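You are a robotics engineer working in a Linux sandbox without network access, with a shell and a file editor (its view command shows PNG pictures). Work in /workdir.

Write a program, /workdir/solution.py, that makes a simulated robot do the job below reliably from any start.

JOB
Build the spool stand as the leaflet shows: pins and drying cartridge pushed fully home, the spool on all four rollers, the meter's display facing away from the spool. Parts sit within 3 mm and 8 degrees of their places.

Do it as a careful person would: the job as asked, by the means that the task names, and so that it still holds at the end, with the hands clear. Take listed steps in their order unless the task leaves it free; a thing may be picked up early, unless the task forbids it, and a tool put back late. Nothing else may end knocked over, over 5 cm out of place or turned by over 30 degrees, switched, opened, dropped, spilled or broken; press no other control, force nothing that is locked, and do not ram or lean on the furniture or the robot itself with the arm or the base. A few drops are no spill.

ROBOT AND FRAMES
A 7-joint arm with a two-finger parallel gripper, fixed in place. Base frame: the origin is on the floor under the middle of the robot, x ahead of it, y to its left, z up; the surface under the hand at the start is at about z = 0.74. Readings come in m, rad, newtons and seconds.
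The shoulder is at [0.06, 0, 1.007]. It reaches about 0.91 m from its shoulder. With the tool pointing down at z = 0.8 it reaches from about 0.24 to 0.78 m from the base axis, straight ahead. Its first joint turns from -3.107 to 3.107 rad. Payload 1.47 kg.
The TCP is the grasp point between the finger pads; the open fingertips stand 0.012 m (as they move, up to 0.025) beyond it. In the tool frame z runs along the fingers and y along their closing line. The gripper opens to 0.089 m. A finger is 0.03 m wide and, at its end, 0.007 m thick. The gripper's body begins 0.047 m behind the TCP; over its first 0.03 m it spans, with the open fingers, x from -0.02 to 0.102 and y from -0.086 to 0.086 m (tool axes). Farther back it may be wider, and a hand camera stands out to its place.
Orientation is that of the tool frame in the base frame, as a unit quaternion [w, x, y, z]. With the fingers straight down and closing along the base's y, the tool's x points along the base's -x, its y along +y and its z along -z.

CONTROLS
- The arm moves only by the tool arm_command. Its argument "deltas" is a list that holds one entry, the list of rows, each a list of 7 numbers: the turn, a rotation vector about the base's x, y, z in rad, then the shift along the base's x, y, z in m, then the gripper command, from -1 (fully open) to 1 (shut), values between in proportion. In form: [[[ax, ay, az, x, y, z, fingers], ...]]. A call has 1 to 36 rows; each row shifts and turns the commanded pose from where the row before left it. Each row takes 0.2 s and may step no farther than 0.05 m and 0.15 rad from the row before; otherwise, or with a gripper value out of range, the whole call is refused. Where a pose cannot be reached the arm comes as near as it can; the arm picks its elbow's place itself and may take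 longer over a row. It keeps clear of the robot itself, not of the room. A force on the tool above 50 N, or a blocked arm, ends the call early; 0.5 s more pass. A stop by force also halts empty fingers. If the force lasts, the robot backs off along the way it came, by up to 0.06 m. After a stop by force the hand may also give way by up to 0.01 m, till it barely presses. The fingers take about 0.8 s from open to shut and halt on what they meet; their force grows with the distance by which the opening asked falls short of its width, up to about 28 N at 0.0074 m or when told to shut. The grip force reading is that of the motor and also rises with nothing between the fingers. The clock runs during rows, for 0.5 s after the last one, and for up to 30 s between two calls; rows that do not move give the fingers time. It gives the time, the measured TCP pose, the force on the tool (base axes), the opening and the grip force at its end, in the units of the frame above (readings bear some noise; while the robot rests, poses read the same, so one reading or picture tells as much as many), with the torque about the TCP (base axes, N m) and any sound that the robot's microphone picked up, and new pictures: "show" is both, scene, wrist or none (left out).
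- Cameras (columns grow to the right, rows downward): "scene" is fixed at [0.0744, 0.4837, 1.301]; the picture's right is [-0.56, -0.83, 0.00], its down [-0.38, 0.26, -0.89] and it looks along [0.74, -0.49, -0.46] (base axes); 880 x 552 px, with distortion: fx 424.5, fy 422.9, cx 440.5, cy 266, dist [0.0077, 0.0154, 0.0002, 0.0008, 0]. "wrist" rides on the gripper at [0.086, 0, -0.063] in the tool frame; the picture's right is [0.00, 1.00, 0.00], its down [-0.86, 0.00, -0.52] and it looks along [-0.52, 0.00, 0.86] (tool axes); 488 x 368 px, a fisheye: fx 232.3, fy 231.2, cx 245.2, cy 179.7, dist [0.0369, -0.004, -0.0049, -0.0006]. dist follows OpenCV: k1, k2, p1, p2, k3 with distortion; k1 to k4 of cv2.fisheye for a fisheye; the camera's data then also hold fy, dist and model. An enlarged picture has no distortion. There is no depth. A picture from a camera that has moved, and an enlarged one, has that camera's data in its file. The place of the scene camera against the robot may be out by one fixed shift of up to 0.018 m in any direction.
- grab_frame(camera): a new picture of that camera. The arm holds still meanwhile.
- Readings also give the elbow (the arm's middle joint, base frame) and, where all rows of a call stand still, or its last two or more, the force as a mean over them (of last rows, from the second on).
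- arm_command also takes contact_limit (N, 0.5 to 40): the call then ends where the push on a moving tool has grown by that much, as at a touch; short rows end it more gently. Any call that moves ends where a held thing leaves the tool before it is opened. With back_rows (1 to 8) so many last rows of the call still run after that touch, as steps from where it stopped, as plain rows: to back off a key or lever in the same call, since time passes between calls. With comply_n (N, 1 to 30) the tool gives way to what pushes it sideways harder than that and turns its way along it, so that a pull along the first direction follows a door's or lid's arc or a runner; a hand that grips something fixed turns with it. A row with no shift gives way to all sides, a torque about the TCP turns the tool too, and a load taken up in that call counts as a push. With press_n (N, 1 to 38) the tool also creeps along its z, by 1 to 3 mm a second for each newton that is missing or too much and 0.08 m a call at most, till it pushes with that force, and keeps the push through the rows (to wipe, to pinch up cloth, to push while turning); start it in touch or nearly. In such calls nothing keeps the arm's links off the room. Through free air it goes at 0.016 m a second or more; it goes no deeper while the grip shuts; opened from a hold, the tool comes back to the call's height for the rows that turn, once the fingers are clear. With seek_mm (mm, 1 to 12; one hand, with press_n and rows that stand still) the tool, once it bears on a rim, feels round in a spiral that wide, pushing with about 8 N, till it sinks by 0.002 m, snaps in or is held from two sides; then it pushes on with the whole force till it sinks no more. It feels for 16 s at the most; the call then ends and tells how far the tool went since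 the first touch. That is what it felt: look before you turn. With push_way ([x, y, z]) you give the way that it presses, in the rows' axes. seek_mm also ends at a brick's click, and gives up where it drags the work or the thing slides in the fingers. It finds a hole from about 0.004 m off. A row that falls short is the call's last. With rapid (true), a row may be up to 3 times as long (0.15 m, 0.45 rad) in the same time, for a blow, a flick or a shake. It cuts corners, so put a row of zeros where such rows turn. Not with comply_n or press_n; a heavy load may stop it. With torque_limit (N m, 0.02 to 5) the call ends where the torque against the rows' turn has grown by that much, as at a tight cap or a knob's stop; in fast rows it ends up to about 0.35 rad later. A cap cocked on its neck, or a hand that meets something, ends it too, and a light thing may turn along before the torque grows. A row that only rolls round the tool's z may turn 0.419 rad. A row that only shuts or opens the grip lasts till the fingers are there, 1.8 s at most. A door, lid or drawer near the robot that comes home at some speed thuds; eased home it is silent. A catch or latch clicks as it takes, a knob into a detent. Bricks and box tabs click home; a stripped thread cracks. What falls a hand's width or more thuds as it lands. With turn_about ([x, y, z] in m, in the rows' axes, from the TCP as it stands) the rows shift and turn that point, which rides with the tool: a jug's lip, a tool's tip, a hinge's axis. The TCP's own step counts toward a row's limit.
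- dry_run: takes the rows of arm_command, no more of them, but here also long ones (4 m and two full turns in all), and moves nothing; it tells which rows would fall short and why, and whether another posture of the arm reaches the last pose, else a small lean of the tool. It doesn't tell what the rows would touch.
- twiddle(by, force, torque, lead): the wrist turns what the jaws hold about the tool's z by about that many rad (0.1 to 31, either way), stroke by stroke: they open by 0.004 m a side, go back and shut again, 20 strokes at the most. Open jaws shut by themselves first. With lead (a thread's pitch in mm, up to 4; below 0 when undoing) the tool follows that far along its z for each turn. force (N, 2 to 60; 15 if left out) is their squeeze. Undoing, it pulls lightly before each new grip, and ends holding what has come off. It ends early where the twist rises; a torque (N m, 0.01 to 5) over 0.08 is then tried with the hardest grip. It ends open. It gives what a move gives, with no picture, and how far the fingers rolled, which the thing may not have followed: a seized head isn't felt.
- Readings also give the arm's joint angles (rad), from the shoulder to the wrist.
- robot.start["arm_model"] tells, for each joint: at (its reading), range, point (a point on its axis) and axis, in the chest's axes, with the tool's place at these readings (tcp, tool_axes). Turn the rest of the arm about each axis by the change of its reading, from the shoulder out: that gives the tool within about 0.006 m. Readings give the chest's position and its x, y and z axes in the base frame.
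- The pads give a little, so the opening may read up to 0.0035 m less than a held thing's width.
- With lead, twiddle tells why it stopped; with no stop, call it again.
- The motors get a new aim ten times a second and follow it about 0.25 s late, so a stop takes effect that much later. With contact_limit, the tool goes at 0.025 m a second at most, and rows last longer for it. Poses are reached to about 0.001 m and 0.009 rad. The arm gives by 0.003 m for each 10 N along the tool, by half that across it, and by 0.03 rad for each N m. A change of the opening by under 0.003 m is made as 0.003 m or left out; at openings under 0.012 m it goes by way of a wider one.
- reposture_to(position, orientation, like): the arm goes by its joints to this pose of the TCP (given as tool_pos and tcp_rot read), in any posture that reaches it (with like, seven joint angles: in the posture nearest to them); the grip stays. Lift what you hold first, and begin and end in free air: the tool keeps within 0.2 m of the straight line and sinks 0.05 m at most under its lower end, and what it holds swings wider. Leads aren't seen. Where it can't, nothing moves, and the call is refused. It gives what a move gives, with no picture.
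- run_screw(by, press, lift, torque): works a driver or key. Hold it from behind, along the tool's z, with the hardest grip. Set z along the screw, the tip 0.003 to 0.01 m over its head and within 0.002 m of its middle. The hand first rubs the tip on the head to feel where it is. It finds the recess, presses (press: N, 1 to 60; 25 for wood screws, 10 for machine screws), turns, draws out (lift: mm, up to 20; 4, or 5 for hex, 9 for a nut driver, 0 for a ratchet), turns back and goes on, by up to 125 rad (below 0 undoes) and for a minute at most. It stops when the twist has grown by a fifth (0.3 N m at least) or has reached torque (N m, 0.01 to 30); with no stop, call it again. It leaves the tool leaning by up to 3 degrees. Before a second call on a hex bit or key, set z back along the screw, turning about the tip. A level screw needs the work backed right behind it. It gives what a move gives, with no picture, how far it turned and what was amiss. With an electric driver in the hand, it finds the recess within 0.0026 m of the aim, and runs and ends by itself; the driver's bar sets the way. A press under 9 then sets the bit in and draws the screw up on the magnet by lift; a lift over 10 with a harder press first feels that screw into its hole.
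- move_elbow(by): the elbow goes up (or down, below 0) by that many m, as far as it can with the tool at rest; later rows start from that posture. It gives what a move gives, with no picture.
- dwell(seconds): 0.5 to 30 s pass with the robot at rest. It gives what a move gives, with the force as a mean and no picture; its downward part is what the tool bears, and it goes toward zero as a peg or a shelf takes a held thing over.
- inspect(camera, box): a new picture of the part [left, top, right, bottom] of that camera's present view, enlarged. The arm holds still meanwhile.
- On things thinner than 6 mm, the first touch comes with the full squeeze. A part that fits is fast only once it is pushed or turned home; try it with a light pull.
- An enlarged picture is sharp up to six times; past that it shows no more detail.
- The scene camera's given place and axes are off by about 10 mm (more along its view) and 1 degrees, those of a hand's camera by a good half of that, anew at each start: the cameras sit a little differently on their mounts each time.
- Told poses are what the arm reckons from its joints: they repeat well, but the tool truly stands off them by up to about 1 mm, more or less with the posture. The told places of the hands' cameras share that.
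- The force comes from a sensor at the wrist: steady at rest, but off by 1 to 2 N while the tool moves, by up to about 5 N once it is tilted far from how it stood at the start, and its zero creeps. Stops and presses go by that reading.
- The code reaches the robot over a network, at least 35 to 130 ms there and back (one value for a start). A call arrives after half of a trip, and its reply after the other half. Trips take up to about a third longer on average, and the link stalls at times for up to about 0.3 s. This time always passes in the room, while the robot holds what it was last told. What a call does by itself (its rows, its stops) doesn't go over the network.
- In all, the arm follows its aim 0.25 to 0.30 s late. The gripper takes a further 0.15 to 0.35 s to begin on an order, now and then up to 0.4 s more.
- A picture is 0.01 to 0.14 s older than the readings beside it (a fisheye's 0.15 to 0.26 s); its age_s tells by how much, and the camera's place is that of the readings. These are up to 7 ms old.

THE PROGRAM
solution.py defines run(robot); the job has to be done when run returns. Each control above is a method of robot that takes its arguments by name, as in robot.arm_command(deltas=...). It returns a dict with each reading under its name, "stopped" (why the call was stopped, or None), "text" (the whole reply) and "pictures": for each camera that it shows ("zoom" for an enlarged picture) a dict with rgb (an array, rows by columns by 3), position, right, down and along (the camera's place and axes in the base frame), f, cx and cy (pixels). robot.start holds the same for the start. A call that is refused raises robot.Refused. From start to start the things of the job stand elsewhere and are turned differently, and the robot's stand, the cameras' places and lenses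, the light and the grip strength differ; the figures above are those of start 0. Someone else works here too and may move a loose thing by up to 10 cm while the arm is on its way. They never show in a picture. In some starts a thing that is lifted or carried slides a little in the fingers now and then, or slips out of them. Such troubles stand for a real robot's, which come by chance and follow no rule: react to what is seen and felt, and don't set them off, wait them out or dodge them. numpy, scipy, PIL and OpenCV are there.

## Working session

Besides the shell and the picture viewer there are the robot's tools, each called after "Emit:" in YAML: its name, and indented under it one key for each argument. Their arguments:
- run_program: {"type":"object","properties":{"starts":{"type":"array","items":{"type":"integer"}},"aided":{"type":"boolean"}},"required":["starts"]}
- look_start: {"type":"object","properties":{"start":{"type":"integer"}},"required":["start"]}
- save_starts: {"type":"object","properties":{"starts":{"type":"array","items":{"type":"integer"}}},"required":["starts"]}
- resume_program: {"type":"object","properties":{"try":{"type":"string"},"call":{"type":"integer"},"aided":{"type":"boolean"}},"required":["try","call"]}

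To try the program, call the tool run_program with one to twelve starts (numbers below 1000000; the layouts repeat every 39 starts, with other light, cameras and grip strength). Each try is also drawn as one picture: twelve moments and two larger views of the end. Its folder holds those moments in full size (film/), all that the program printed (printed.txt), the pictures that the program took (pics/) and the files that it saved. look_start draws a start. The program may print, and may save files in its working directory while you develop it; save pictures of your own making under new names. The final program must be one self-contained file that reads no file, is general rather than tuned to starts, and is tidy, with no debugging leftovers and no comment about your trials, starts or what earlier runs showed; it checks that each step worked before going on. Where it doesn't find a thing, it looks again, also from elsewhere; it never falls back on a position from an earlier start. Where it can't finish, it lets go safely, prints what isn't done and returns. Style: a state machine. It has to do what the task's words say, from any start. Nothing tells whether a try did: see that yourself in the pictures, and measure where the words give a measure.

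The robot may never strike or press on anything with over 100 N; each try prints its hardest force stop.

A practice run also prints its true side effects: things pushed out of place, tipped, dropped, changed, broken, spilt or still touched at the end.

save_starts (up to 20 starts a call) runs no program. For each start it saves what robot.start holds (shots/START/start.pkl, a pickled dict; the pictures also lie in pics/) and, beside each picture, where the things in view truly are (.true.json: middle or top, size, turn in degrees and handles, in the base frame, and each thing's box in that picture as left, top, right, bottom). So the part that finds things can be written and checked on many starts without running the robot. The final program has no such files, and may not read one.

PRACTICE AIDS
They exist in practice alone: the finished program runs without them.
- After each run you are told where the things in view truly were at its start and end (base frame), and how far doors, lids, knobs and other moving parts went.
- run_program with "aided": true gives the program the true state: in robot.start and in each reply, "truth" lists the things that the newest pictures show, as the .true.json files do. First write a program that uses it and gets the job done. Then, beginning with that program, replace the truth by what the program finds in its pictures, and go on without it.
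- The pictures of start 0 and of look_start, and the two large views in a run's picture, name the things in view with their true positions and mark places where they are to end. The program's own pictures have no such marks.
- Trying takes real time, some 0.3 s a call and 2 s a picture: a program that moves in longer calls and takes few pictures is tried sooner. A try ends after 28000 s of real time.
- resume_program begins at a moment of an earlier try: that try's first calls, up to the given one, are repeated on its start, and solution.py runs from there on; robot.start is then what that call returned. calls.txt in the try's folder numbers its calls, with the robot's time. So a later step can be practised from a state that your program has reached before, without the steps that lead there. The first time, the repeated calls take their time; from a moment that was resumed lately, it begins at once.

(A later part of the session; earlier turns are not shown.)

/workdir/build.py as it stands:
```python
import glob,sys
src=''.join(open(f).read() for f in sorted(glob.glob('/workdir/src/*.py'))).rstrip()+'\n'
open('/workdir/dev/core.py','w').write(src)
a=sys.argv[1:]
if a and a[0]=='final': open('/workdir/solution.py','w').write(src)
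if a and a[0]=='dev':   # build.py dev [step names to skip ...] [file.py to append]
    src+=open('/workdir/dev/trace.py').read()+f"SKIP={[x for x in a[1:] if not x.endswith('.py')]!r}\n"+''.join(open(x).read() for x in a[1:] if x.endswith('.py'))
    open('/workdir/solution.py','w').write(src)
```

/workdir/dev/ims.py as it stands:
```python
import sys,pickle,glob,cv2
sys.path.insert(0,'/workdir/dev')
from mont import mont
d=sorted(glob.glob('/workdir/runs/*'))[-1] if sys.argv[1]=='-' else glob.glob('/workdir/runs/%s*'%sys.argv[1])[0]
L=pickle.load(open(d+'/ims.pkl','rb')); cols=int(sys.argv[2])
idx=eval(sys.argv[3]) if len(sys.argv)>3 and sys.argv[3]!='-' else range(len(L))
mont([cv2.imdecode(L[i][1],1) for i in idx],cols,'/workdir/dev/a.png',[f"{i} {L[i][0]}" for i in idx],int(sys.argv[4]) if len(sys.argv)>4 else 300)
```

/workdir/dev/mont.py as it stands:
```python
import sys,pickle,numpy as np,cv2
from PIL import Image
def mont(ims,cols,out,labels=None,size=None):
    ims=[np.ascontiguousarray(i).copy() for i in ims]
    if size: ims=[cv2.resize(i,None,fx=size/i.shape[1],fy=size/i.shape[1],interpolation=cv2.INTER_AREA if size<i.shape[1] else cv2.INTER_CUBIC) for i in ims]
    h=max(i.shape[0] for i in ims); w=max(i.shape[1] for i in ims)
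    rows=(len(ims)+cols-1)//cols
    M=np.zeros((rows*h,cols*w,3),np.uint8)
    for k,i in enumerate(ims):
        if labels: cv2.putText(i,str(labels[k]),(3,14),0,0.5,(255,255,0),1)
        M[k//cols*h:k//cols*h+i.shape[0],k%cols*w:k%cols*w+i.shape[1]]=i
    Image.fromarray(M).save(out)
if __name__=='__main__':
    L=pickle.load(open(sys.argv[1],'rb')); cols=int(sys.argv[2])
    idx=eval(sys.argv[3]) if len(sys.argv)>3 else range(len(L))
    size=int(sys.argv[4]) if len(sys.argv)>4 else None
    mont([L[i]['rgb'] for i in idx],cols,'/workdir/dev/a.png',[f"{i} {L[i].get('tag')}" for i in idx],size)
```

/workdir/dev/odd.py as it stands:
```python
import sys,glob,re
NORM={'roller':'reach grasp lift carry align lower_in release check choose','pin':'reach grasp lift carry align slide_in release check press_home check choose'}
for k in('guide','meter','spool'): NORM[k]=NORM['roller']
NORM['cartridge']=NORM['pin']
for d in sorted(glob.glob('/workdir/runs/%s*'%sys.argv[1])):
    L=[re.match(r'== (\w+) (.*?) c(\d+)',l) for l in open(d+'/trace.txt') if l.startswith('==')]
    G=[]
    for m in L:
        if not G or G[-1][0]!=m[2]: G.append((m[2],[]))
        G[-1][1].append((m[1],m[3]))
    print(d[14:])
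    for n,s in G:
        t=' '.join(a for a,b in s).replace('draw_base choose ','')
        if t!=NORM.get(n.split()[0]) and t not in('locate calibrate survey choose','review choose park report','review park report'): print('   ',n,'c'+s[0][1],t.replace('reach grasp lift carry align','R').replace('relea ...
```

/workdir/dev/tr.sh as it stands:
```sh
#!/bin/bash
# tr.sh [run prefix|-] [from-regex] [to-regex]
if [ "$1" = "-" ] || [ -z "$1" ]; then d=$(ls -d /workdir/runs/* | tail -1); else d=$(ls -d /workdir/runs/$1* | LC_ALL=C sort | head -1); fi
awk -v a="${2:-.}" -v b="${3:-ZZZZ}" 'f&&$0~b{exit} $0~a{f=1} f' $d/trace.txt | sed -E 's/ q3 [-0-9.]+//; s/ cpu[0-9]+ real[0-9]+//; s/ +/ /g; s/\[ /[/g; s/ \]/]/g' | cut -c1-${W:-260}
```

```bash
cd /workdir
python3 build.py dev && cp solution.py dev/sol_048.py
```

```text
(no output)
```

Emit:
run_program:
  starts: [144,401,404,405,408,410,411,412,413,414,415,416]

```text
start 144: the program ran to its end; ended at 886 s after 416 calls; force stops 0; side effects: none; picture: runs/048_start144/film.png
truly, at the start (base frame, m): roller stand base middle [0.419, 0.467, 0.766], turned -107.0 degrees; orange roller middle [0.137, 0.519, 0.764], turned 16.0 degrees; yellow axle pin middle [0.118, 0.585, 0.764], turned 106.0 degrees; orange roller middle [0.191, 0.535, 0.764], turned 16.0 degrees; yellow axle pin middle [0.172, 0.601, 0.764], turned 106.0 degrees; orange roller middle [0.433, 0.233, 0.764], turned 49.0 degrees; yellow axle pin middle [0.485, 0.187, 0.764], turned 139.0 degrees; orange roller middle [0.47, 0.275, 0.764], turned 49.0 degrees; yellow axle pin middle [0.522, 0.229, 0.764], turned 139.0 degrees; small red spool middle [0.318, 0.643, 0.828], turned -51.0 degrees; white drying cartridge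 middle [0.613, 0.342, 0.776], turned 104.0 degrees; green filament guide middle [0.645, 0.179, 0.782], turned -57.0 degrees; damp meter middle [0.362, 0.313, 0.756], turned 41.0 degrees; roller holder middle [0.153, 0.565, 0.751], turned -74.0 degrees
truly, at the end (base frame, m): roller stand base middle [0.418, 0.466, 0.766], turned -106.0 degrees; orange roller middle [0.475, 0.428, 0.783], turned -17.0 degrees; yellow axle pin middle [0.473, 0.422, 0.784], turned 164.0 degrees; orange roller middle [0.409, 0.49, 0.783], turned 168.0 degrees; yellow axle pin middle [0.411, 0.496, 0.784], turned -16.0 degrees; orange roller middle [0.487, 0.468, 0.783], turned -18.0 degrees; yellow axle pin middle [0.488, 0.474, 0.784], turned 164.0 degrees; orange roller middle [0.398, 0.451, 0.783], turned 167.0 degrees; yellow axle pin middle [0.396, 0.444, 0.784], turned 163.0 degrees; small red spool middle [0.442, 0.46, 0.855], turned 163.0 degrees; white drying cartridge middle [0.439, 0.449, 0.854], turned -118.0 degrees; green filament guide middle [0.353, 0.517, 0.789], turned 74.0 degrees; damp meter middle [0.336, 0.461, 0.768], turned -106.0 degrees; roller holder middle [0.482, 0.227, 0.751], turned -41.0 degrees; cartridge rest middle [0.612, 0.346, 0.748], turned -76.0 degrees; spool chock middle [0.318, 0.643, 0.756], turned -49.0 degrees
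base yaw -107
The spool stand is built.

start 401: the program ran to its end; ended at 728 s after 377 calls; force stops 0; side effects: none; picture: runs/048_start401/film.png
truly, at the start (base frame, m): roller stand base middle [0.352, 0.361, 0.766], turned 1.0 degrees; orange roller middle [0.145, 0.462, 0.764], turned 19.0 degrees; yellow axle pin middle [0.123, 0.528, 0.764], turned 108.0 degrees; orange roller middle [0.198, 0.48, 0.764], turned 19.0 degrees; yellow axle pin middle [0.176, 0.546, 0.764], turned 108.0 degrees; orange roller middle [0.46, 0.201, 0.764], turned 42.0 degrees; yellow axle pin middle [0.507, 0.15, 0.764], turned 132.0 degrees; orange roller middle [0.502, 0.239, 0.764], turned 42.0 degrees; yellow axle pin middle [0.548, 0.188, 0.764], turned 132.0 degrees; small red spool middle [0.422, 0.575, 0.828], turned -52.0 degrees; white drying cartridge middle [0.597, 0.321, 0.776], turned 159.0 degrees; green filament guide middle [0.74, 0.183, 0.782], turned -53.0 degrees; damp meter middle [0.61, 0.12, 0.756], turned -59.0 degrees; roller holder middle [0.508, 0.19, 0.751], turned -48.0 degrees; cartridge rest middle [0.593, 0.322, 0.748], turned -21.0 degrees; guide holder middle [0.716, 0.165, 0.746], turned -53.0 degrees
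truly, at the end (base frame, m): roller stand base middle [0.352, 0.361, 0.766], turned 0.0 degrees; orange roller middle [0.33, 0.426, 0.783], turned 87.0 degrees; yellow axle pin middle [0.378, 0.426, 0.784], turned 90.0 degrees; orange roller middle [0.331, 0.346, 0.783], turned -87.0 degrees; yellow axle pin middle [0.324, 0.426, 0.784], turned 91.0 degrees; orange roller middle [0.371, 0.426, 0.783], turned 88.0 degrees; yellow axle pin middle [0.325, 0.346, 0.784], turned 90.0 degrees; orange roller middle [0.372, 0.346, 0.783], turned -89.0 degrees; yellow axle pin middle [0.379, 0.346, 0.784], turned 90.0 degrees; small red spool middle [0.349, 0.386, 0.855], turned 90.0 degrees; white drying cartridge middle [0.361, 0.386, 0.853], turned 90.0 degrees; green filament guide middle [0.322, 0.284, 0.789], turned 0.0 degrees; damp meter middle [0.38, 0.284, 0.768], turned 0.0 degrees; roller holder middle [0.508, 0.19, 0.751], turned -48.0 degrees; cartridge rest middle [0.593, 0.322, 0.748], turned -21.0 degrees; roller holder middle [0.159, 0.509, 0.751], turned -72.0 degrees
base yaw -0
The spool stand is built.

start 404: the program ran to its end; ended at 938 s after 459 calls; force stops 0; side effects: none; picture: runs/048_start404/film.png
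truly, at the start (base frame, m): roller stand base middle [0.387, 0.561, 0.766], turned 140.0 degrees; orange roller middle [0.136, 0.61, 0.764], turned 47.0 degrees; yellow axle pin middle [0.085, 0.657, 0.764], turned 137.0 degrees; orange roller middle [0.174, 0.651, 0.764], turned 47.0 degrees; yellow axle pin middle [0.123, 0.698, 0.764], turned 137.0 degrees; orange roller middle [0.365, 0.334, 0.764], turned 49.0 degrees; yellow axle pin middle [0.418, 0.289, 0.764], turned 140.0 degrees; orange roller middle [0.402, 0.377, 0.764], turned 49.0 degrees; yellow axle pin middle [0.454, 0.332, 0.764], turned 140.0 degrees; small red spool middle [0.229, 0.765, 0.828], turned -51.0 degrees; white drying cartridge middle [0.573, 0.516, 0.776], turned 138.0 degrees; green filament guide middle [0.634, 0.372, 0.782], turned -27.0 degrees; damp meter middle [0.517, 0.364, 0.756], turned 45.0 degrees; roller holder middle [0.414, 0.33, 0.751], turned -40.0 degrees; guide holder middle [0.62, 0.346, 0.746], turned -27.0 degrees
truly, at the end (base frame, m): roller stand base middle [0.333, 0.564, 0.766], turned 143.0 degrees; orange roller middle [0.327, 0.588, 0.783], turned 53.0 degrees; yellow axle pin middle [0.321, 0.592, 0.784], turned 59.0 degrees; yellow axle pin middle [0.272, 0.529, 0.784], turned 53.0 degrees; orange roller middle [0.278, 0.524, 0.783], turned 53.0 degrees; small red spool middle [0.32, 0.543, 0.855], turned -128.0 degrees; white drying cartridge middle [0.311, 0.55, 0.854], turned 53.0 degrees; green filament guide middle [0.404, 0.607, 0.789], turned 143.0 degrees; damp meter middle [0.358, 0.642, 0.768], turned 143.0 degrees; roller holder middle [0.125, 0.657, 0.751], turned -43.0 degrees; spool chock middle [0.229, 0.765, 0.756], turned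 -48.0 degrees; roller holder middle [0.417, 0.34, 0.751], turned -44.0 degrees; cartridge rest middle [0.569, 0.519, 0.748], turned -42.0 degrees; leaflet middle [0.61, 0.744, 0.873], turned -53.0 degrees
base yaw 143
The spool stand is built.

start 405: the program ran to its end; ended at 808 s after 410 calls; force stops 0; side effects: none; picture: runs/048_start405/film.png
truly, at the start (base frame, m): roller stand base middle [0.328, 0.465, 0.766], turned 176.0 degrees; orange roller middle [0.083, 0.454, 0.764], turned 42.0 degrees; yellow axle pin middle [0.038, 0.506, 0.764], turned 132.0 degrees; orange roller middle [0.125, 0.491, 0.764], turned 42.0 degrees; yellow axle pin middle [0.079, 0.543, 0.764], turned 132.0 degrees; orange roller middle [0.385, 0.287, 0.764], turned 46.0 degrees; yellow axle pin middle [0.435, 0.239, 0.764], turned 136.0 degrees; orange roller middle [0.424, 0.328, 0.764], turned 46.0 degrees; yellow axle pin middle [0.474, 0.28, 0.764], turned 136.0 degrees; small red spool middle [0.199, 0.68, 0.828], turned -38.0 degrees; white drying cartridge middle [0.545, 0.374, 0.776], turned 122.0 degrees; green filament guide middle [0.666, 0.269, 0.782], turned -47.0 degrees; damp meter middle [0.48, 0.113, 0.756], turned -25.0 degrees; roller holder middle [0.078, 0.503, 0.751], turned -48.0 degrees; roller holder middle [0.433, 0.28, 0.751], turned -44.0 degrees
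truly, at the end (base frame, m): roller stand base middle [0.327, 0.464, 0.766], turned 176.0 degrees; orange roller middle [0.302, 0.4, 0.783], turned -97.0 degrees; yellow axle pin middle [0.295, 0.4, 0.784], turned -94.0 degrees; orange roller middle [0.308, 0.48, 0.783], turned 87.0 degrees; yellow axle pin middle [0.301, 0.48, 0.784], turned -94.0 degrees; orange roller middle [0.343, 0.397, 0.783], turned -101.0 degrees; yellow axle pin middle [0.349, 0.397, 0.784], turned 87.0 degrees; orange roller middle [0.349, 0.477, 0.783], turned 88.0 degrees; yellow axle pin middle [0.355, 0.477, 0.784], turned 86.0 degrees; small red spool middle [0.327, 0.439, 0.855], turned -94.0 degrees; white drying cartridge middle [0.316, 0.439, 0.856], turned -94.0 degrees; green filament guide middle [0.362, 0.538, 0.789], turned -3.0 degrees; damp meter middle [0.304, 0.542, 0.768], turned 176.0 degrees; roller holder middle [0.078, 0.503, 0.751], turned -48.0 degrees; spool chock middle [0.199, 0.68, 0.756], turned -35.0 degrees; roller holder middle [0.433, 0.279, 0.751], turned -44.0 degrees
base yaw 176
The spool stand is built.

start 408: the program ran to its end; ended at 726 s after 399 calls; force stops 0; side effects: none; picture: runs/048_start408/film.png
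truly, at the start (base frame, m): roller stand base middle [0.303, 0.48, 0.766], turned 135.0 degrees; orange roller middle [0.047, 0.503, 0.764], turned 38.0 degrees; yellow axle pin middle [0.005, 0.557, 0.764], turned 127.0 degrees; orange roller middle [0.091, 0.537, 0.764], turned 38.0 degrees; yellow axle pin middle [0.049, 0.592, 0.764], turned 127.0 degrees; orange roller middle [0.344, 0.318, 0.764], turned 42.0 degrees; yellow axle pin middle [0.39, 0.267, 0.764], turned 132.0 degrees; orange roller middle [0.385, 0.356, 0.764], turned 42.0 degrees; yellow axle pin middle [0.432, 0.305, 0.764], turned 132.0 degrees; small red spool middle [0.228, 0.701, 0.828], turned -49.0 degrees; white drying cartridge middle [0.503, 0.431, 0.776], turned 130.0 degrees; green filament guide middle [0.549, 0.199, 0.782], turned -70.0 degrees; damp meter middle [0.228, 0.258, 0.756], turned 110.0 degrees; roller holder middle [0.391, 0.308, 0.751], turned -48.0 degrees; cartridge rest middle [0.5, 0.435, 0.748], turned -50.0 degrees; guide holder middle [0.521, 0.189, 0.746], turned -70.0 degrees
truly, at the end (base frame, m): roller stand base middle [0.31, 0.478, 0.766], turned 135.0 degrees; orange roller middle [0.25, 0.446, 0.783], turned 40.0 degrees; yellow axle pin middle [0.245, 0.451, 0.784], turned -135.0 degrees; orange roller middle [0.306, 0.503, 0.783], turned 45.0 degrees; yellow axle pin middle [0.301, 0.508, 0.784], turned 45.0 degrees; small red spool middle [0.294, 0.459, 0.855], turned -135.0 degrees; white drying cartridge middle [0.286, 0.467, 0.856], turned -141.0 degrees; green filament guide middle [0.385, 0.512, 0.789], turned -44.0 degrees; damp meter middle [0.344, 0.553, 0.768], turned 135.0 degrees; spool chock middle [0.228, 0.7, 0.756],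 turned -47.0 degrees; roller holder middle [0.045, 0.552, 0.751], turned -52.0 degrees; cartridge rest middle [0.5, 0.435, 0.748], turned -50.0 degrees; leaflet middle [0.58, 0.652, 0.873], turned -56.0 degrees; roller holder middle [0.392, 0.308, 0.751], turned -47.0 degrees
base yaw 135
The spool stand is built.

start 410: the program ran to its end; ended at 707 s after 370 calls; force stops 0; side effects: none; picture: runs/048_start410/film.png
truly, at the start (base frame, m): roller stand base middle [0.54, 0.076, 0.766], turned -53.0 degrees; orange roller middle [0.372, 0.326, 0.764], turned -9.0 degrees; yellow axle pin middle [0.383, 0.394, 0.764], turned 80.0 degrees; orange roller middle [0.427, 0.316, 0.764], turned -9.0 degrees; yellow axle pin middle [0.439, 0.384, 0.764], turned 80.0 degrees; orange roller middle [0.372, -0.086, 0.764], turned 4.0 degrees; yellow axle pin middle [0.377, -0.155, 0.764], turned 94.0 degrees; orange roller middle [0.428, -0.082, 0.764], turned 4.0 degrees; yellow axle pin middle [0.433, -0.151, 0.764], turned 94.0 degrees; small red spool middle [0.6, 0.269, 0.828], turned -73.0 degrees; white drying cartridge middle [0.571, -0.122, 0.776], turned 86.0 degrees; green filament guide middle [0.56, -0.299, 0.782], turned -119.0 degrees; damp meter middle [0.32, -0.232, 0.756], turned 20.0 degrees; roller holder middle [0.403, -0.124, 0.751], turned -86.0 degrees; cartridge rest middle [0.571, -0.117, 0.748], turned -94.0 degrees; guide holder middle [0.534, -0.285, 0.746], turned -119.0 degrees
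truly, at the end (base frame, m): roller stand base middle [0.54, 0.077, 0.766], turned -52.0 degrees; orange roller middle [0.604, 0.102, 0.783], turned 38.0 degrees; yellow axle pin middle [0.608, 0.096, 0.784], turned 38.0 degrees; orange roller middle [0.579, 0.134, 0.783], turned 35.0 degrees; yellow axle pin middle [0.575, 0.139, 0.784], turned -142.0 degrees; orange roller middle [0.54, 0.052, 0.783], turned 38.0 degrees; yellow axle pin middle [0.545, 0.047, 0.784], turned 38.0 degrees; orange roller middle [0.515, 0.084, 0.783], turned -141.0 degrees; yellow axle pin middle [0.511, 0.089, 0.784], turned 37.0 degrees; small red spool middle [0.559, 0.094, 0.855], turned 35.0 degrees; white drying cartridge middle [0.566, 0.085, 0.853], turned 34.0 degrees; green filament guide middle [0.461, 0.053, 0.789], turned -52.0 degrees; damp meter middle [0.497, 0.008, 0.768], turned -52.0 degrees; spool chock middle [0.6, 0.269, 0.756], turned -71.0 degrees; roller holder middle [0.406, 0.36, 0.751], turned -100.0 degrees; roller holder middle [0.403, -0.124, 0.751], turned -86.0 degrees
base yaw -52
The spool stand is built.

start 411: the program ran to its end; ended at 768 s after 405 calls; force stops 0; side effects: none; picture: runs/048_start411/film.png
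truly, at the start (base frame, m): roller stand base middle [0.37, 0.461, 0.766], turned -50.0 degrees; orange roller middle [0.192, 0.489, 0.764], turned 34.0 degrees; yellow axle pin middle [0.154, 0.546, 0.764], turned 124.0 degrees; orange roller middle [0.239, 0.52, 0.764], turned 34.0 degrees; yellow axle pin middle [0.2, 0.577, 0.764], turned 124.0 degrees; orange roller middle [0.371, 0.234, 0.764], turned 33.0 degrees; yellow axle pin middle [0.409, 0.176, 0.764], turned 123.0 degrees; orange roller middle [0.418, 0.265, 0.764], turned 33.0 degrees; yellow axle pin middle [0.456, 0.207, 0.764], turned 123.0 degrees; small red spool middle [0.327, 0.644, 0.828], turned -18.0 degrees; white drying cartridge middle [0.575, 0.357, 0.776], turned 103.0 degrees; green filament guide middle [0.661, 0.218, 0.782], turned -54.0 degrees; damp meter middle [0.536, 0.091, 0.756], turned 11.0 degrees; roller holder middle [0.193, 0.538, 0.751], turned -56.0 degrees; roller holder middle [0.417, 0.216, 0.751], turned -57.0 degrees; spool chock middle [0.327, 0.644, 0.756], turned -15.0 degrees
truly, at the end (base frame, m): roller stand base middle [0.353, 0.438, 0.766], turned -51.0 degrees; orange roller middle [0.328, 0.444, 0.783], turned 25.0 degrees; yellow axle pin middle [0.324, 0.45, 0.784], turned -141.0 degrees; orange roller middle [0.416, 0.464, 0.783], turned -141.0 degrees; yellow axle pin middle [0.421, 0.458, 0.784], turned -141.0 degrees; orange roller middle [0.354, 0.413, 0.783], turned 41.0 degrees; yellow axle pin middle [0.358, 0.408, 0.784], turned 39.0 degrees; small red spool middle [0.372, 0.455, 0.855], turned -141.0 degrees; white drying cartridge middle [0.379, 0.446, 0.856], turned -113.0 degrees; green filament guide middle [0.274, 0.413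, 0.789], turned 129.0 degrees; damp meter middle [0.311, 0.368, 0.768], turned -51.0 degrees; roller holder middle [0.417, 0.216, 0.751], turned -57.0 degrees; cartridge rest middle [0.574, 0.362, 0.748], turned -77.0 degrees; roller holder middle [0.194, 0.538, 0.751], turned -56.0 degrees; spool chock middle [0.327, 0.644, 0.756], turned -15.0 degrees; leaflet middle [0.68, 0.558, 0.873], turned -51.0 degrees
base yaw -51
The spool stand is built.

start 412: the program ran to its end; ended at 758 s after 392 calls; force stops 0; side effects: none; picture: runs/048_start412/film.png
truly, at the start (base frame, m): roller stand base middle [0.437, 0.509, 0.766], turned 79.0 degrees; orange roller middle [0.168, 0.514, 0.764], turned 36.0 degrees; yellow axle pin middle [0.128, 0.57, 0.764], turned 125.0 degrees; orange roller middle [0.214, 0.546, 0.764], turned 36.0 degrees; yellow axle pin middle [0.174, 0.602, 0.764], turned 125.0 degrees; orange roller middle [0.459, 0.257, 0.764], turned 43.0 degrees; yellow axle pin middle [0.506, 0.207, 0.764], turned 133.0 degrees; orange roller middle [0.5, 0.296, 0.764], turned 43.0 degrees; yellow axle pin middle [0.547, 0.245, 0.764], turned 133.0 degrees; small red spool middle [0.328, 0.729, 0.828], turned -25.0 degrees; white drying cartridge middle [0.601, 0.329, 0.776], turned 131.0 degrees; green filament guide middle [0.708, 0.304, 0.782], turned -10.0 degrees; damp meter middle [0.667, 0.301, 0.756], turned -80.0 degrees; roller holder middle [0.168, 0.563, 0.751], turned -55.0 degrees
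truly, at the end (base frame, m): roller stand base middle [0.44, 0.51, 0.766], turned 79.0 degrees; orange roller middle [0.372, 0.502, 0.783], turned -11.0 degrees; yellow axle pin middle [0.381, 0.549, 0.784], turned 169.0 degrees; orange roller middle [0.459, 0.526, 0.783], turned -10.0 degrees; yellow axle pin middle [0.46, 0.533, 0.784], turned 169.0 degrees; orange roller middle [0.38, 0.542, 0.783], turned -11.0 degrees; yellow axle pin middle [0.371, 0.496, 0.784], turned -11.0 degrees; orange roller middle [0.451, 0.486, 0.783], turned -11.0 degrees; yellow axle pin middle [0.449, 0.48, 0.784], turned -11.0 degrees; small red spool middle [0.415, 0.513, 0.855], turned 169.0 degrees; white drying cartridge middle [0.417, 0.524, 0.855], turned -11.0 degrees; green filament guide middle [0.51, 0.466, 0.789], turned 79.0 degrees; damp meter middle [0.521, 0.522, 0.768], turned 79.0 degrees; roller holder middle [0.168, 0.563, 0.751], turned -55.0 degrees; roller holder middle [0.507, 0.247, 0.751], turned -47.0 degrees; spool chock middle [0.328, 0.729, 0.756], turned -23.0 degrees
base yaw 79
The spool stand is built.

start 413: the program ran to its end; ended at 688 s after 371 calls; force stops 0; side effects: none; picture: runs/048_start413/film.png
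truly, at the start (base frame, m): roller stand base middle [0.404, 0.085, 0.766], turned 67.0 degrees; orange roller middle [0.36, 0.259, 0.764], turned -9.0 degrees; yellow axle pin middle [0.372, 0.327, 0.764], turned 81.0 degrees; orange roller middle [0.415, 0.25, 0.764], turned -9.0 degrees; yellow axle pin middle [0.427, 0.318, 0.764], turned 81.0 degrees; orange roller middle [0.343, -0.094, 0.764], turned 24.0 degrees; yellow axle pin middle [0.371, -0.157, 0.764], turned 114.0 degrees; orange roller middle [0.394, -0.072, 0.764], turned 24.0 degrees; yellow axle pin middle [0.422, -0.134, 0.764], turned 114.0 degrees; small red spool middle [0.592, 0.287, 0.828], turned -104.0 degrees; white drying cartridge middle [0.559, -0.133, 0.776], turned 107.0 degrees; green filament guide middle [0.619, -0.229, 0.782], turned -57.0 degrees; damp meter middle [0.401, -0.237, 0.756], turned 24.0 degrees; roller holder middle [0.394, 0.294, 0.751], turned -99.0 degrees; spool chock middle [0.592, 0.287, 0.756], turned -102.0 degrees; roller holder middle [0.385, -0.119, 0.751], turned -66.0 degrees
truly, at the end (base frame, m): roller stand base middle [0.405, 0.088, 0.766], turned 66.0 degrees; orange roller middle [0.428, 0.1, 0.783], turned -28.0 degrees; yellow axle pin middle [0.43, 0.107, 0.784], turned -24.0 degrees; orange roller middle [0.354, 0.133, 0.783], turned 156.0 degrees; yellow axle pin middle [0.357, 0.14, 0.784], turned 156.0 degrees; small red spool middle [0.382, 0.098, 0.855], turned -71.0 degrees; white drying cartridge middle [0.387, 0.108, 0.853], turned -34.0 degrees; green filament guide middle [0.464, 0.03, 0.789], turned 66.0 degrees; damp meter middle [0.487, 0.083, 0.768], turned 66.0 degrees; roller holder middle [0.395, 0.294, 0.751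], turned -100.0 degrees; spool chock middle [0.592, 0.286, 0.756], turned -102.0 degrees; roller holder middle [0.384, -0.12, 0.751], turned -66.0 degrees; leaflet middle [0.782, 0.141, 0.873], turned -88.0 degrees; cartridge rest middle [0.558, -0.128, 0.748], turned -73.0 degrees
base yaw 65
The spool stand is built.

start 414: the program ran to its end; ended at 1064 s after 508 calls; force stops 0; side effects: none; picture: runs/048_start414/film.png
truly, at the start (base frame, m): roller stand base middle [0.506, 0.124, 0.766], turned 49.0 degrees; orange roller middle [0.389, 0.289, 0.764], turned 8.0 degrees; yellow axle pin middle [0.38, 0.357, 0.764], turned 98.0 degrees; orange roller middle [0.445, 0.297, 0.764], turned 8.0 degrees; yellow axle pin middle [0.435, 0.365, 0.764], turned 98.0 degrees; orange roller middle [0.403, -0.063, 0.764], turned 10.0 degrees; yellow axle pin middle [0.415, -0.131, 0.764], turned 100.0 degrees; orange roller middle [0.458, -0.053, 0.764], turned 10.0 degrees; yellow axle pin middle [0.47, -0.121, 0.764], turned 100.0 degrees; small red spool middle [0.591, 0.312, 0.828], turned -87.0 degrees; white drying cartridge middle [0.591, -0.05, 0.776], turned 56.0 degrees; green filament guide middle [0.645, -0.222, 0.782], turned -96.0 degrees; damp meter middle [0.309, -0.087, 0.756], turned 23.0 degrees; roller holder middle [0.437, -0.097, 0.751], turned -80.0 degrees; cartridge rest middle [0.594, -0.046, 0.748], turned -124.0 degrees
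truly, at the end (base frame, m): roller stand base middle [0.509, 0.112, 0.766], turned 46.0 degrees; orange roller middle [0.534, 0.116, 0.783], turned -47.0 degrees; yellow axle pin middle [0.443, 0.137, 0.784], turned 137.0 degrees; orange roller middle [0.447, 0.142, 0.783], turned 134.0 degrees; orange roller middle [0.506, 0.087, 0.783], turned -45.0 degrees; yellow axle pin middle [0.501, 0.082, 0.784], turned 136.0 degrees; small red spool middle [0.491, 0.13, 0.855], turned -25.0 degrees; white drying cartridge middle [0.499, 0.138, 0.853], turned 122.0 degrees; green filament guide middle [0.544, 0.037, 0.789], turned 46.0 degrees; damp meter middle [0.584, 0.079, 0.768], turned 46.0 degrees; roller holder middle [0.442, -0.096, 0.751], turned -82.0 degrees; cartridge rest middle [0.594, -0.046, 0.748], turned -124.0 degrees; roller holder middle [0.412, 0.333, 0.751], turned -82.0 degrees; spool chock middle [0.591, 0.312, 0.756], turned -85.0 degrees; guide holder middle [0.615, -0.218, 0.746], turned -96.0 degrees; leaflet middle [0.836, 0.04, 0.873], turned -89.0 degrees
base yaw 47
The spool stand is built.

start 415: the program ran to its end; ended at 825 s after 399 calls; force stops 0; side effects: none; picture: runs/048_start415/film.png
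truly, at the start (base frame, m): roller stand base middle [0.357, 0.363, 0.766], turned 136.0 degrees; orange roller middle [0.229, 0.481, 0.764], turned 45.0 degrees; yellow axle pin middle [0.181, 0.53, 0.764], turned 135.0 degrees; orange roller middle [0.269, 0.52, 0.764], turned 45.0 degrees; yellow axle pin middle [0.221, 0.57, 0.764], turned 135.0 degrees; orange roller middle [0.519, 0.204, 0.764], turned 47.0 degrees; yellow axle pin middle [0.57, 0.157, 0.764], turned 137.0 degrees; orange roller middle [0.557, 0.245, 0.764], turned 47.0 degrees; yellow axle pin middle [0.608, 0.198, 0.764], turned 137.0 degrees; small red spool middle [0.355, 0.614, 0.828], turned -73.0 degrees; white drying cartridge middle [0.487, 0.314, 0.776], turned 172.0 degrees; green filament guide middle [0.754, 0.202, 0.782], turned -50.0 degrees; damp meter middle [0.425, 0.261, 0.756], turned -32.0 degrees; roller holder middle [0.221, 0.529, 0.751], turned -45.0 degrees
truly, at the end (base frame, m): roller stand base middle [0.329, 0.361, 0.766], turned 137.0 degrees; orange roller middle [0.355, 0.358, 0.783], turned 48.0 degrees; yellow axle pin middle [0.359, 0.353, 0.784], turned -133.0 degrees; orange roller middle [0.27, 0.327, 0.783], turned 54.0 degrees; yellow axle pin middle [0.32, 0.39, 0.784], turned -133.0 degrees; orange roller middle [0.325, 0.386, 0.783], turned 47.0 degrees; yellow axle pin middle [0.304, 0.295, 0.784], turned 47.0 degrees; orange roller middle [0.3, 0.299, 0.783], turned 57.0 degrees; yellow axle pin middle [0.265, 0.332, 0.784], turned 47.0 degrees; small red spool middle [0.313, 0.341, 0.855], turned -133.0 degrees; white drying cartridge middle [0.305, 0.35, 0.854], turned -133.0 degrees; green filament guide middle [0.404, 0.397, 0.789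], turned 136.0 degrees; damp meter middle [0.361, 0.436, 0.768], turned 137.0 degrees; roller holder middle [0.221, 0.529, 0.751], turned -46.0 degrees; spool chock middle [0.355, 0.614, 0.756], turned -70.0 degrees; cartridge rest middle [0.483, 0.314, 0.748], turned -8.0 degrees
base yaw 137
The spool stand is built.

start 416: the program ran to its end; ended at 697 s after 371 calls; force stops 0; side effects: none; picture: runs/048_start416/film.png
truly, at the start (base frame, m): roller stand base middle [0.335, 0.334, 0.766], turned 105.0 degrees; orange roller middle [0.159, 0.401, 0.764], turned 43.0 degrees; yellow axle pin middle [0.112, 0.452, 0.764], turned 133.0 degrees; orange roller middle [0.2, 0.439, 0.764], turned 43.0 degrees; yellow axle pin middle [0.153, 0.49, 0.764], turned 133.0 degrees; orange roller middle [0.453, 0.2, 0.764], turned 48.0 degrees; yellow axle pin middle [0.504, 0.154, 0.764], turned 138.0 degrees; orange roller middle [0.49, 0.242, 0.764], turned 48.0 degrees; yellow axle pin middle [0.541, 0.196, 0.764], turned 138.0 degrees; small red spool middle [0.328, 0.553, 0.828], turned -47.0 degrees; white drying cartridge middle [0.578, 0.302, 0.776], turned 137.0 degrees; green filament guide middle [0.651, 0.134, 0.782], turned -9.0 degrees; damp meter middle [0.38, 0.114, 0.756], turned 53.0 degrees; guide holder middle [0.646, 0.105, 0.746], turned -9.0 degrees; roller holder middle [0.501, 0.195, 0.751], turned -42.0 degrees; cartridge rest middle [0.574, 0.305, 0.748], turned -43.0 degrees
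truly, at the end (base frame, m): roller stand base middle [0.337, 0.335, 0.766], turned 105.0 degrees; orange roller middle [0.346, 0.358, 0.783], turned 17.0 degrees; yellow axle pin middle [0.344, 0.365, 0.784], turned -165.0 degrees; orange roller middle [0.268, 0.337, 0.783], turned -163.0 degrees; yellow axle pin middle [0.267, 0.344, 0.784], turned 15.0 degrees; small red spool middle [0.313, 0.327, 0.855], turned -9.0 degrees; white drying cartridge middle [0.31, 0.338, 0.853], turned 7.0 degrees; green filament guide middle [0.419, 0.326, 0.789], turned 105.0 degrees; damp meter middle [0.404, 0.382, 0.768], turned 105.0 degrees; spool chock middle [0.328, 0.553, 0.756], turned -45.0 degrees; roller holder middle [0.152, 0.45, 0.751], turned -47.0 degrees; cartridge rest middle [0.574, 0.305, 0.748], turned -43.0 degrees; roller holder middle [0.501, 0.195, 0.751], turned -42.0 degrees; leaflet middle [0.658, 0.557, 0.873], turned -36.0 degrees
base yaw 105
The spool stand is built.
```

```bash
cd /workdir; ls runs/048_start414; python3 dev/odd.py 048; ls dev/*.py | tr '\n' ' '
```

```text
calls.txt
film
film.png
ims.pkl
pics
printed.txt
snaps.pkl
solution.py
trace.txt
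views.pkl
048_start144
    pin 3 c207 R survey carry align slide_in P
    cartridge c347 R carry align slide_in P
    None c391 review choose
    cartridge c407 check choose
048_start401
048_start404
    roller 1 c59 draw_base survey choose draw_base survey choose R lower_in C
    roller 3 c143 reach grasp lift carry lost survey choose R lower_in C
    pin 1 c211 reach choose R slide_in P
    pin 3 c280 reach choose R slide_in P
048_start405
    None c0 locate calibrate survey survey choose
048_start408
    pin 4 c236 R slide_in carry align slide_in P
048_start410
048_start411
    roller 1 c62 draw_base survey choose R lower_in C
048_start412
    pin 4 c232 R slide_in carry align slide_in P
048_start413
048_start414
    meter c289 R lower_in carry align carry align carry align carry set_down survey choose reach grasp lift carry set_down survey choose reach grasp lift carry set_down survey choose R lower_in C
048_start415
    roller 1 c56 draw_base survey choose R lower_in C
048_start416
dev/colstat.py dev/core.py dev/e1.py dev/ed.py dev/ex.py dev/fitdims.py dev/geo.py dev/ims.py dev/jt.py dev/lay.py dev/lib.py dev/mc.py dev/mont.py dev/odd.py dev/parts.py dev/pins.py dev/plan_all.py dev/resume.py dev/rv.py dev/sheet.py dev/sol_023.py dev/sol_042.py dev/sol_048.py dev/t1.py dev/t10.py dev/t11.py dev/t12.py dev/t13.py dev/t14.py dev/t15.py dev/t16.py dev/t17.py dev/t18.py dev/t19.py dev/t2.py dev/t20.py dev/t3.py dev/t30.py dev/t31.py dev/t32.py dev/t33.py dev/t34.py dev/t35.py dev/t36.py dev/t37.py dev/t38.py dev/t39.py dev/t4.py dev/t40.py dev/t41.py dev/t42.py dev/t43.py dev/t44.py dev/t5.py dev/t50.py dev/t51.py dev/t52.py dev/t53.py dev/t54.py dev/t55.py dev/t56.py dev/t57.py dev/t6.py dev/t60.py dev/t61.py dev/t62.py dev/t63.py dev/t64.py dev/t65.py dev/t66.py dev/t67.py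 dev/t68.py dev/t69.py dev/t7.py dev/t70.py dev/t71.py dev/t72.py dev/t73.py dev/t74.py dev/t75.py dev/t76.py dev/t77.py dev/t78.py dev/t79.py dev/t8.py dev/t9.py dev/top.py dev/trace.py dev/viz.py dev/x_drop.py dev/x_flip.py dev/x_slip.py dev/x_trim.py 
```

```bash
cd /workdir && W=175 dev/tr.sh 048_start414 "== reach meter" "== survey meter" | head -70
```

```text
== reach meter c289
 c290 t576 1 [544. 47.6 875.6] e [-0.3 -0.1 0.] 5 F [0.1, -0.6, -0.3] w24.5/0 q7 -0.8 
 c291 t579 10 [308.6 -86.3 874.9] e [0.3 0.5 -0.7] 3 F [0.3, -0.3, -0.2] w24.5/0 q7 -0.6 
 c292 t582 3 [307.9 -86.7 828.6] e [-0.4 0.1 -0.3] 6 F [0.3, -0.3, -0.1] w24.5/0 q7 -0.6 
 #147 refit meter [309. -86.5 756.] [0. 0. 22.7] d [0.7 0.3 0.3 -0.1 0.2 -73.7] m0.78 s0.90 c0.93 seen1.00 = 1.37
== grasp meter c293
 c294 t585 6 [308.8 -86.3 779.3] e [-0.2 0.2 0.1] 9 F [0.1, -0.5, -0.2] w24.5/0 q7 -0.6 
 c295 t586 1 [308.7 -86.4 779.4] e [-0.3 0.1 0.2] 5 F [0.4, -0.5, -0.1] w13.9/18 q7 -0.6 
== lift meter c295 held [0. 0. 23.2] [180. 0. 0.]
 c296 t588 4 [308.6 -86.5 799.2] e [-0.4 0. 0.] 5 F [0.3, -0.7, -0.4] w13.9/17 q7 -0.6 
 #148 sight_held meter [308.5 -86.5 775.6] [0.2 0.3 22.8] d [0. -0.1 -0.4 -0.1 1.7 -1.4] m1.14 s0.87 c0.87 seen0.61 = 1.30
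== carry meter c297 held [-0. 0.1 23.6] [-180. -0.1 0.1]
 c298 t594 26 [582.5 94.4 811.6] e [0.4 0.3 0.4] 5 F [0.2, -0.6, -0.3] w14.4/15 q7 -0.7 
== align meter c298 held [-0. 0.1 23.6] [-180. -0.1 0.1]
 #149 sight_held meter [582.3 94.7 787.2] [-0.9 0.2 50.6] d [-0.3 0.5 -0.8 -8.7 -7.8 4.4] m0.15 s0.45 c0.52 seen0.86 = 0.71
 #150 sight_held meter [578.9 90.7 787.] [-1.2 2.6 50.5] d [-2.6 -2.3 -1. 10. -30.3 4.3] m0.25 s0.59 c0.64 seen0.84 = 0.91
 #151 sight_held meter [572.6 81.6 789.2] [0.3 50.9 49.8] d [4. 4.3 -2.6 -32.4 37.9 -13.] m0.88 s0.53 c0.71 seen0.73 = 0.88
 #152 sight_base base [507.3 120.6 739.9] [0. -0. 50.7] d [2.2 -1.3 -0.1 0.2 -0.1 8.3] m1.11 s0.84 c0.94 seen0.36 = 1.31
 c301 t598 2 [584.8 93.1 804.8] e [-0.3 0.3 0.] 7 F [0.5, -0.4, -0.4] w14.4/15 q7 -0.7 
 #153 sight_held meter [584.2 93.6 780.8] [-0.3 -0.1 51.2] d [-0.2 -0.1 0.4 -0.8 -2.9 1.1] m0.30 s0.48 c0.50 seen0.86 = 0.73
 #154 sight_held meter [580.4 88.9 781.3] [-0.7 6.5 50.6] d [-2.9 -3.5 0.9 -39.8 20.5 -8.1] m0.45 s0.58 c0.61 seen0.84 = 0.89
 #155 sight_held meter [575. 81.7 779.8] [1.1 37.7 52.] d [1.8 1.9 -0.2 -14.7 30.2 -2.] m0.90 s0.62 c0.64 seen0.76 = 0.94
 #156 sight_base base [506.9 120.5 739.8] [0. 0. 50.7] d [-0.5 -0.1 -0.2 0. 0.5 35.5] m0.60 s0.93 c0.99 seen0.20 = 1.42
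== lower_in meter c302 held [-0. -0.6 24.] [179.2 -0.1 -0.2]
 c303 t601 3 [584.9 93. 803.7] e [-0. 0.1 2.4] 9 F [-1.4, -0.8, 3.8] w14.4/15 q7 -0.7 
 c304 t603 10 [585.1 93.1 803.6] e [0.2 0.2 2.3] 8 F [0.2, -0.5, -0.2] w13.9/15 q7 -0.7 STOP
 c305 t604 10 [585.1 93.1 803.6] e [0.2 0.2 2.3] 8 F [0.2, -0.6, 0.1] w13.9/15 q7 -0.7 STOP
 c306 t615 3 [580.1 89.1 795.9] e [-4.8 -3.8 -5.4] 26 F [0.2, -0.5, 0.9] w13.9/15 q7 -0.7 STOP the tool went since the first touch: [-0.0052, -0.004, -0.0077] stopped in row 3
 c307 t617 5 [580.3 89.1 795.4] e [0.2 0. 0.1] 3 F [0.0, -0.4, -0.3] w13.9/14 q7 -0.7 STOP
 c308 t619 6 [581.6 88.5 791.6] e [0. 0. 0.] 0 F [-1.9, -1.8, 7.7] w13.9/15 q7 -0.7 STOP
 #157 sight_base base [509.4 114.8 740.] [-0. 0. 48.2] d [2.5 -5.7 0. -0.2 0.1 -8.5] m0.53 s0.88 c0.98 seen0.18 = 1.37
 #158 sight_held meter [580.3 88.5 768.2] [-0.3 1.1 51.6] d [-0.3 -0.1 0.7 1.2 -4.1 2.1] m0.20 s0.45 c0.56 seen0.81 = 0.73
 #159 sight_held meter [575.6 82.5 767.4] [-0.2 7.9 52.] d [-4. -4.8 -0.3 -36.2 28.1 8.] m0.24 s0.55 c0.69 seen0.78 = 0.89
 #160 sight_held meter [565.4 69. 771.7] [1. 45.4 52.1] d [-2.7 -4. 1.9 -23.5 29.7 -10.2] m0.78 s0.83 c0.82 seen0.78 = 1.24
 c310 t622 3 [580.6 89.3 806.2] e [-1. 0.8 -5.3] 7 F [0.3, -0.4, -0.2] w13.9/15 q7 -0.7 
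== carry meter c310 held [-0. -0.6 24.] [179.2 -0.1 -0.2]
 c311 t624 4 [585.1 84.3 806.1] e [-1.1 0.5 -5.6] 6 F [0.3, -0.4, -0.3] w13.9/16 q7 -0.7 
 c312 t625 2 [585.7 84. 811.2] e [-0.5 0.2 -0.3] 6 F [0.3, -0.4, -0.5] w13.9/15 q7 -0.7 
== align meter c312 held [-0. -0.6 24.] [179.2 -0.1 -0.2]
 #161 sight_held meter [584.9 84.7 787.3] [-0.2 -0.3 48.3] d [-0.2 0. 0.1 -2.4 -2.6 1.4] m0.22 s0.44 c0.40 seen0.85 = 0.63
 #162 sight_held meter [583.2 82.8 785.4] [-0.1 7.9 48.6] d [-0.8 -0.6 -1.9 -56. 47. 4.9] m0.31 s0.55 c0.42 seen0.85 = 0.76
 #163 sight_held meter [606.3 120.8 831.1] [-0.8 -21.9 45.9] d [13. 27. 47.2 -39.3 18.1 -41.1] m0.84 s0.47 c0.27 seen0.99 = 0.60
== carry meter c313 held [-0. -0.6 24.] [179.2 -0.1 -0.2]
 c314 t628 4 [585.7 84. 811.2] e [-0.5 0.2 -0.5] 6 F [0.3, -0.3, -0.4] w13.9/15 q7 -0.7 
== align meter c314 held [-0. -0.6 24.] [179.2 -0.1 -0.2]
 #164 sight_held meter [585. 84.7 787.3] [-0.2 -0.3 48.3] d [-0.1 0. 0.1 -2.3 -2.4 0.1] m0.21 s0.47 c0.40 seen0.85 = 0.66
 #165 sight_held meter [583. 82.6 786.6] [-0.2 5.8 48.6] d [-0.9 -0.9 -0.6 -30.2 19.9 5.1] m0.30 s0.57 c0.44 seen0.84 = 0.79
 #166 sight_held meter [607.3 121.2 827.6] [-2.7 -29.7 47.4] d [15.6 29.3 38.3 41.7 -95.6 -31.4] m0.90 s0.54 c0.22 seen0.96 = 0.65
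== carry meter c315 held [-0. -0.6 24.] [179.2 -0.1 -0.2]
 c316 t632 4 [585.7 84. 811.2] e [-0.5 0.2 -0.5] 6 F [0.3, -0.3, -0.6] w13.9/15 q7 -0.7 
== align meter c316 held [-0. -0.6 24.] [179.2 -0.1 -0.2]
 #167 sight_held meter [584.9 84.6 787.2] [-0.1 -0.4 48.2] d [-0.2 -0.1 -0. 0.3 -4.2 -0.2] m0.22 s0.47 c0.40 seen0.85 = 0.67
 #168 sight_held meter [582.7 82.2 785.9] [-0.2 5.5 48.7] d [-1.3 -1.3 -1.3 -26. 16.7 6.9] m0.30 s0.56 c0.44 seen0.84 = 0.78
 #169 sight_held meter [607.6 121.2 827.9] [-2.8 -29.9 48.6] d [15.9 29.3 38.6 43.8 -98.3 -9.8] m0.89 s0.50 c0.23 seen0.96 = 0.62
== carry meter c317 held [-0. -0.6 24.] [179.2 -0.1 -0.2]
== set_down meter c317 held [-0. -0.6 24.] [179.2 -0.1 -0.2]
 c318 t640 22 [399.8 39.9 793.9] e [-0.2 -0.1 -0.2] 7 F [0.3, -0.4, -0.6] w13.9/15 q7 0.1 
 c319 t642 14 [399.8 39.9 779.5] e [-0.2 -0.1 0.] 7 F [0.3, -0.6, -0.3] w13.9/15 q7 0.1 STOP
 c320 t644 1 [399.9 39.8 779.6] e [-0.1 -0.2 0.1] 7 F [0.1, -0.4, 0.0] w26.4/0 q7 0.1 
 c321 t646 6 [399.6 40. 830.2] e [-0.4 0. 0.7] 7 F [0.4, -0.4, -0.2] w26.4/0 q7 0.1 
 c322 t648 5 [438.5 43.9 899.4] e [-0.1 0. 0.3] 6 F [0.4, -0.6, -0.3] w26.4/0 q7 0.0 
 #170 identify meter [397.8 39.6 756.] [47.6 90. 47.9] d [-0.2 -0.2 0. 0.1 -0. -64.9] m1.15 s0.88 c0.91 seen1.00 = 1.34
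 settled True stored False others [(1.05, 16), (0.98, 16), (0.98, 16), (0.85, 16)]
 c324 t655 11 [410. 77.9 898.9] e [-0.4 0.5 -0.2] 4 F [0.2, -0.5, -0.3] w26.4/0 q7 -1.0 
 #171 identify meter [397.1 39.5 755.] [82.3 90. 82.5] d [-0.3 0. -0.2 0.1 -0. 3.1] m1.30 s0.90 c0.79 seen1.00 = 1.29
 settled True stored False others [(0.75, 7), (0.71, 12), (0.64, 10), (0.64, 8)]
 display True 1.0 0.49524870764219947 1.0 [397.1 39.5 755.] [82.3 90. 82.5]
```

```bash
cd /workdir && cat dev/t62.py; python3 dev/ims.py 048_start414 4 "[149,151,155,160,161,163,170,171]" 400
```

```text
"""offline sight_held: replay lift + align pictures with variants, compare with the pose implied by the seat"""
from rv import *
import os,re
def cases(runs):
    for d in runs:
        name=os.path.basename(d); R=Run(name); S,st=pickle.load(open(d+'/snaps.pkl','rb')); keys=list(S)
        for i,k in enumerate(keys):
            if k[1]=='lift' and [x[1] for x in keys[i+1:i+3]]==['carry','align'] and keys[i+3][1] in('lower_in','slide_in'):
                ok=keys[i+4][1]=='release'
                ids=[j for j,e in enumerate(R.L) if k[0]<e[0]<=keys[i+3][0]]
                if len(ids)!=4: continue
                step=next(s for s in STEPS if s.name==S[k]['step']); w,_=snap(name,keys[i+2][0],'align'); truth=None
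                if ok:
                    w2,s2=snap(name,keys[i+4][0],'release'); v=R.at(ids[-1]+1) if not step.kind.pushed else None
                    if v is not None: truth=inv(v.tool)@step.kind.like(w2.goal(step),v.tool@S[k]['held'])
                yield name,step,w,S[k]['held'],[R.at(j) for j in(ids[0],ids[1],ids[3])],truth,ok
class J(Job):
    def __init__(s,w,step,held): s.world,s.step,s.held=w,step,held
TIP={'guide':(0,0,-.037),'meter':(0,0,-.016),'pin':(.019,0,0),'cartridge':(.03,0,0),'roller':(0,0,0),'spool':(0,0,0)}
def evaluate(cls,runs,kinds,verbose=False):
    out={}
    for name,step,w,held,views,truth,ok in cases(runs):
        if step.kind.name not in kinds: continue
        j=cls(w,step,held.copy())
        for v in views: j.sight_held(v)
        tip=np.array(TIP[step.kind.name]); R=views[-1].tool[:3,:3]
        a=(apply(j.held,tip)-apply(held,tip))*1e3; b=None if truth is None else (apply(j.held,tip)-apply(truth,tip))*1e3
        c=None if truth is None else (apply(held,tip)-apply(truth,tip))*1e3
        out.setdefault(step.kind.name,[]).append((name,a,b,c,np.degrees(change(held,j.held)[3:])))
        if verbose: print(name[-8:],step.name,ok,'moved',a.round(1),out[step.kind.name][-1][-1].round(1),'err',None if b is None else b.round(1),'err as grasped',None if c is None else c.round(1))
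    for k,L in out.items():
        B=np.array([x[2] for x in L if x[2] is not None]); A=np.array([x[1] for x in L])
        print(k,len(L),'moved mean',A.mean(0),'sd',A.std(0),*(('| err mean',B.mean(0),'sd',B.std(0)) if len(B) else ()))
    return out
RUNS=sorted(glob.glob('/workdir/runs/036*')+glob.glob('/workdir/runs/042*'))
if __name__=='__main__': evaluate(J,RUNS,sys.argv[1:],True)
```

```bash
cd /workdir && ls -la dev/a.png
```

```text
-rw-r--r-- 1 agent agent 910827 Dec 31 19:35 dev/a.png
```

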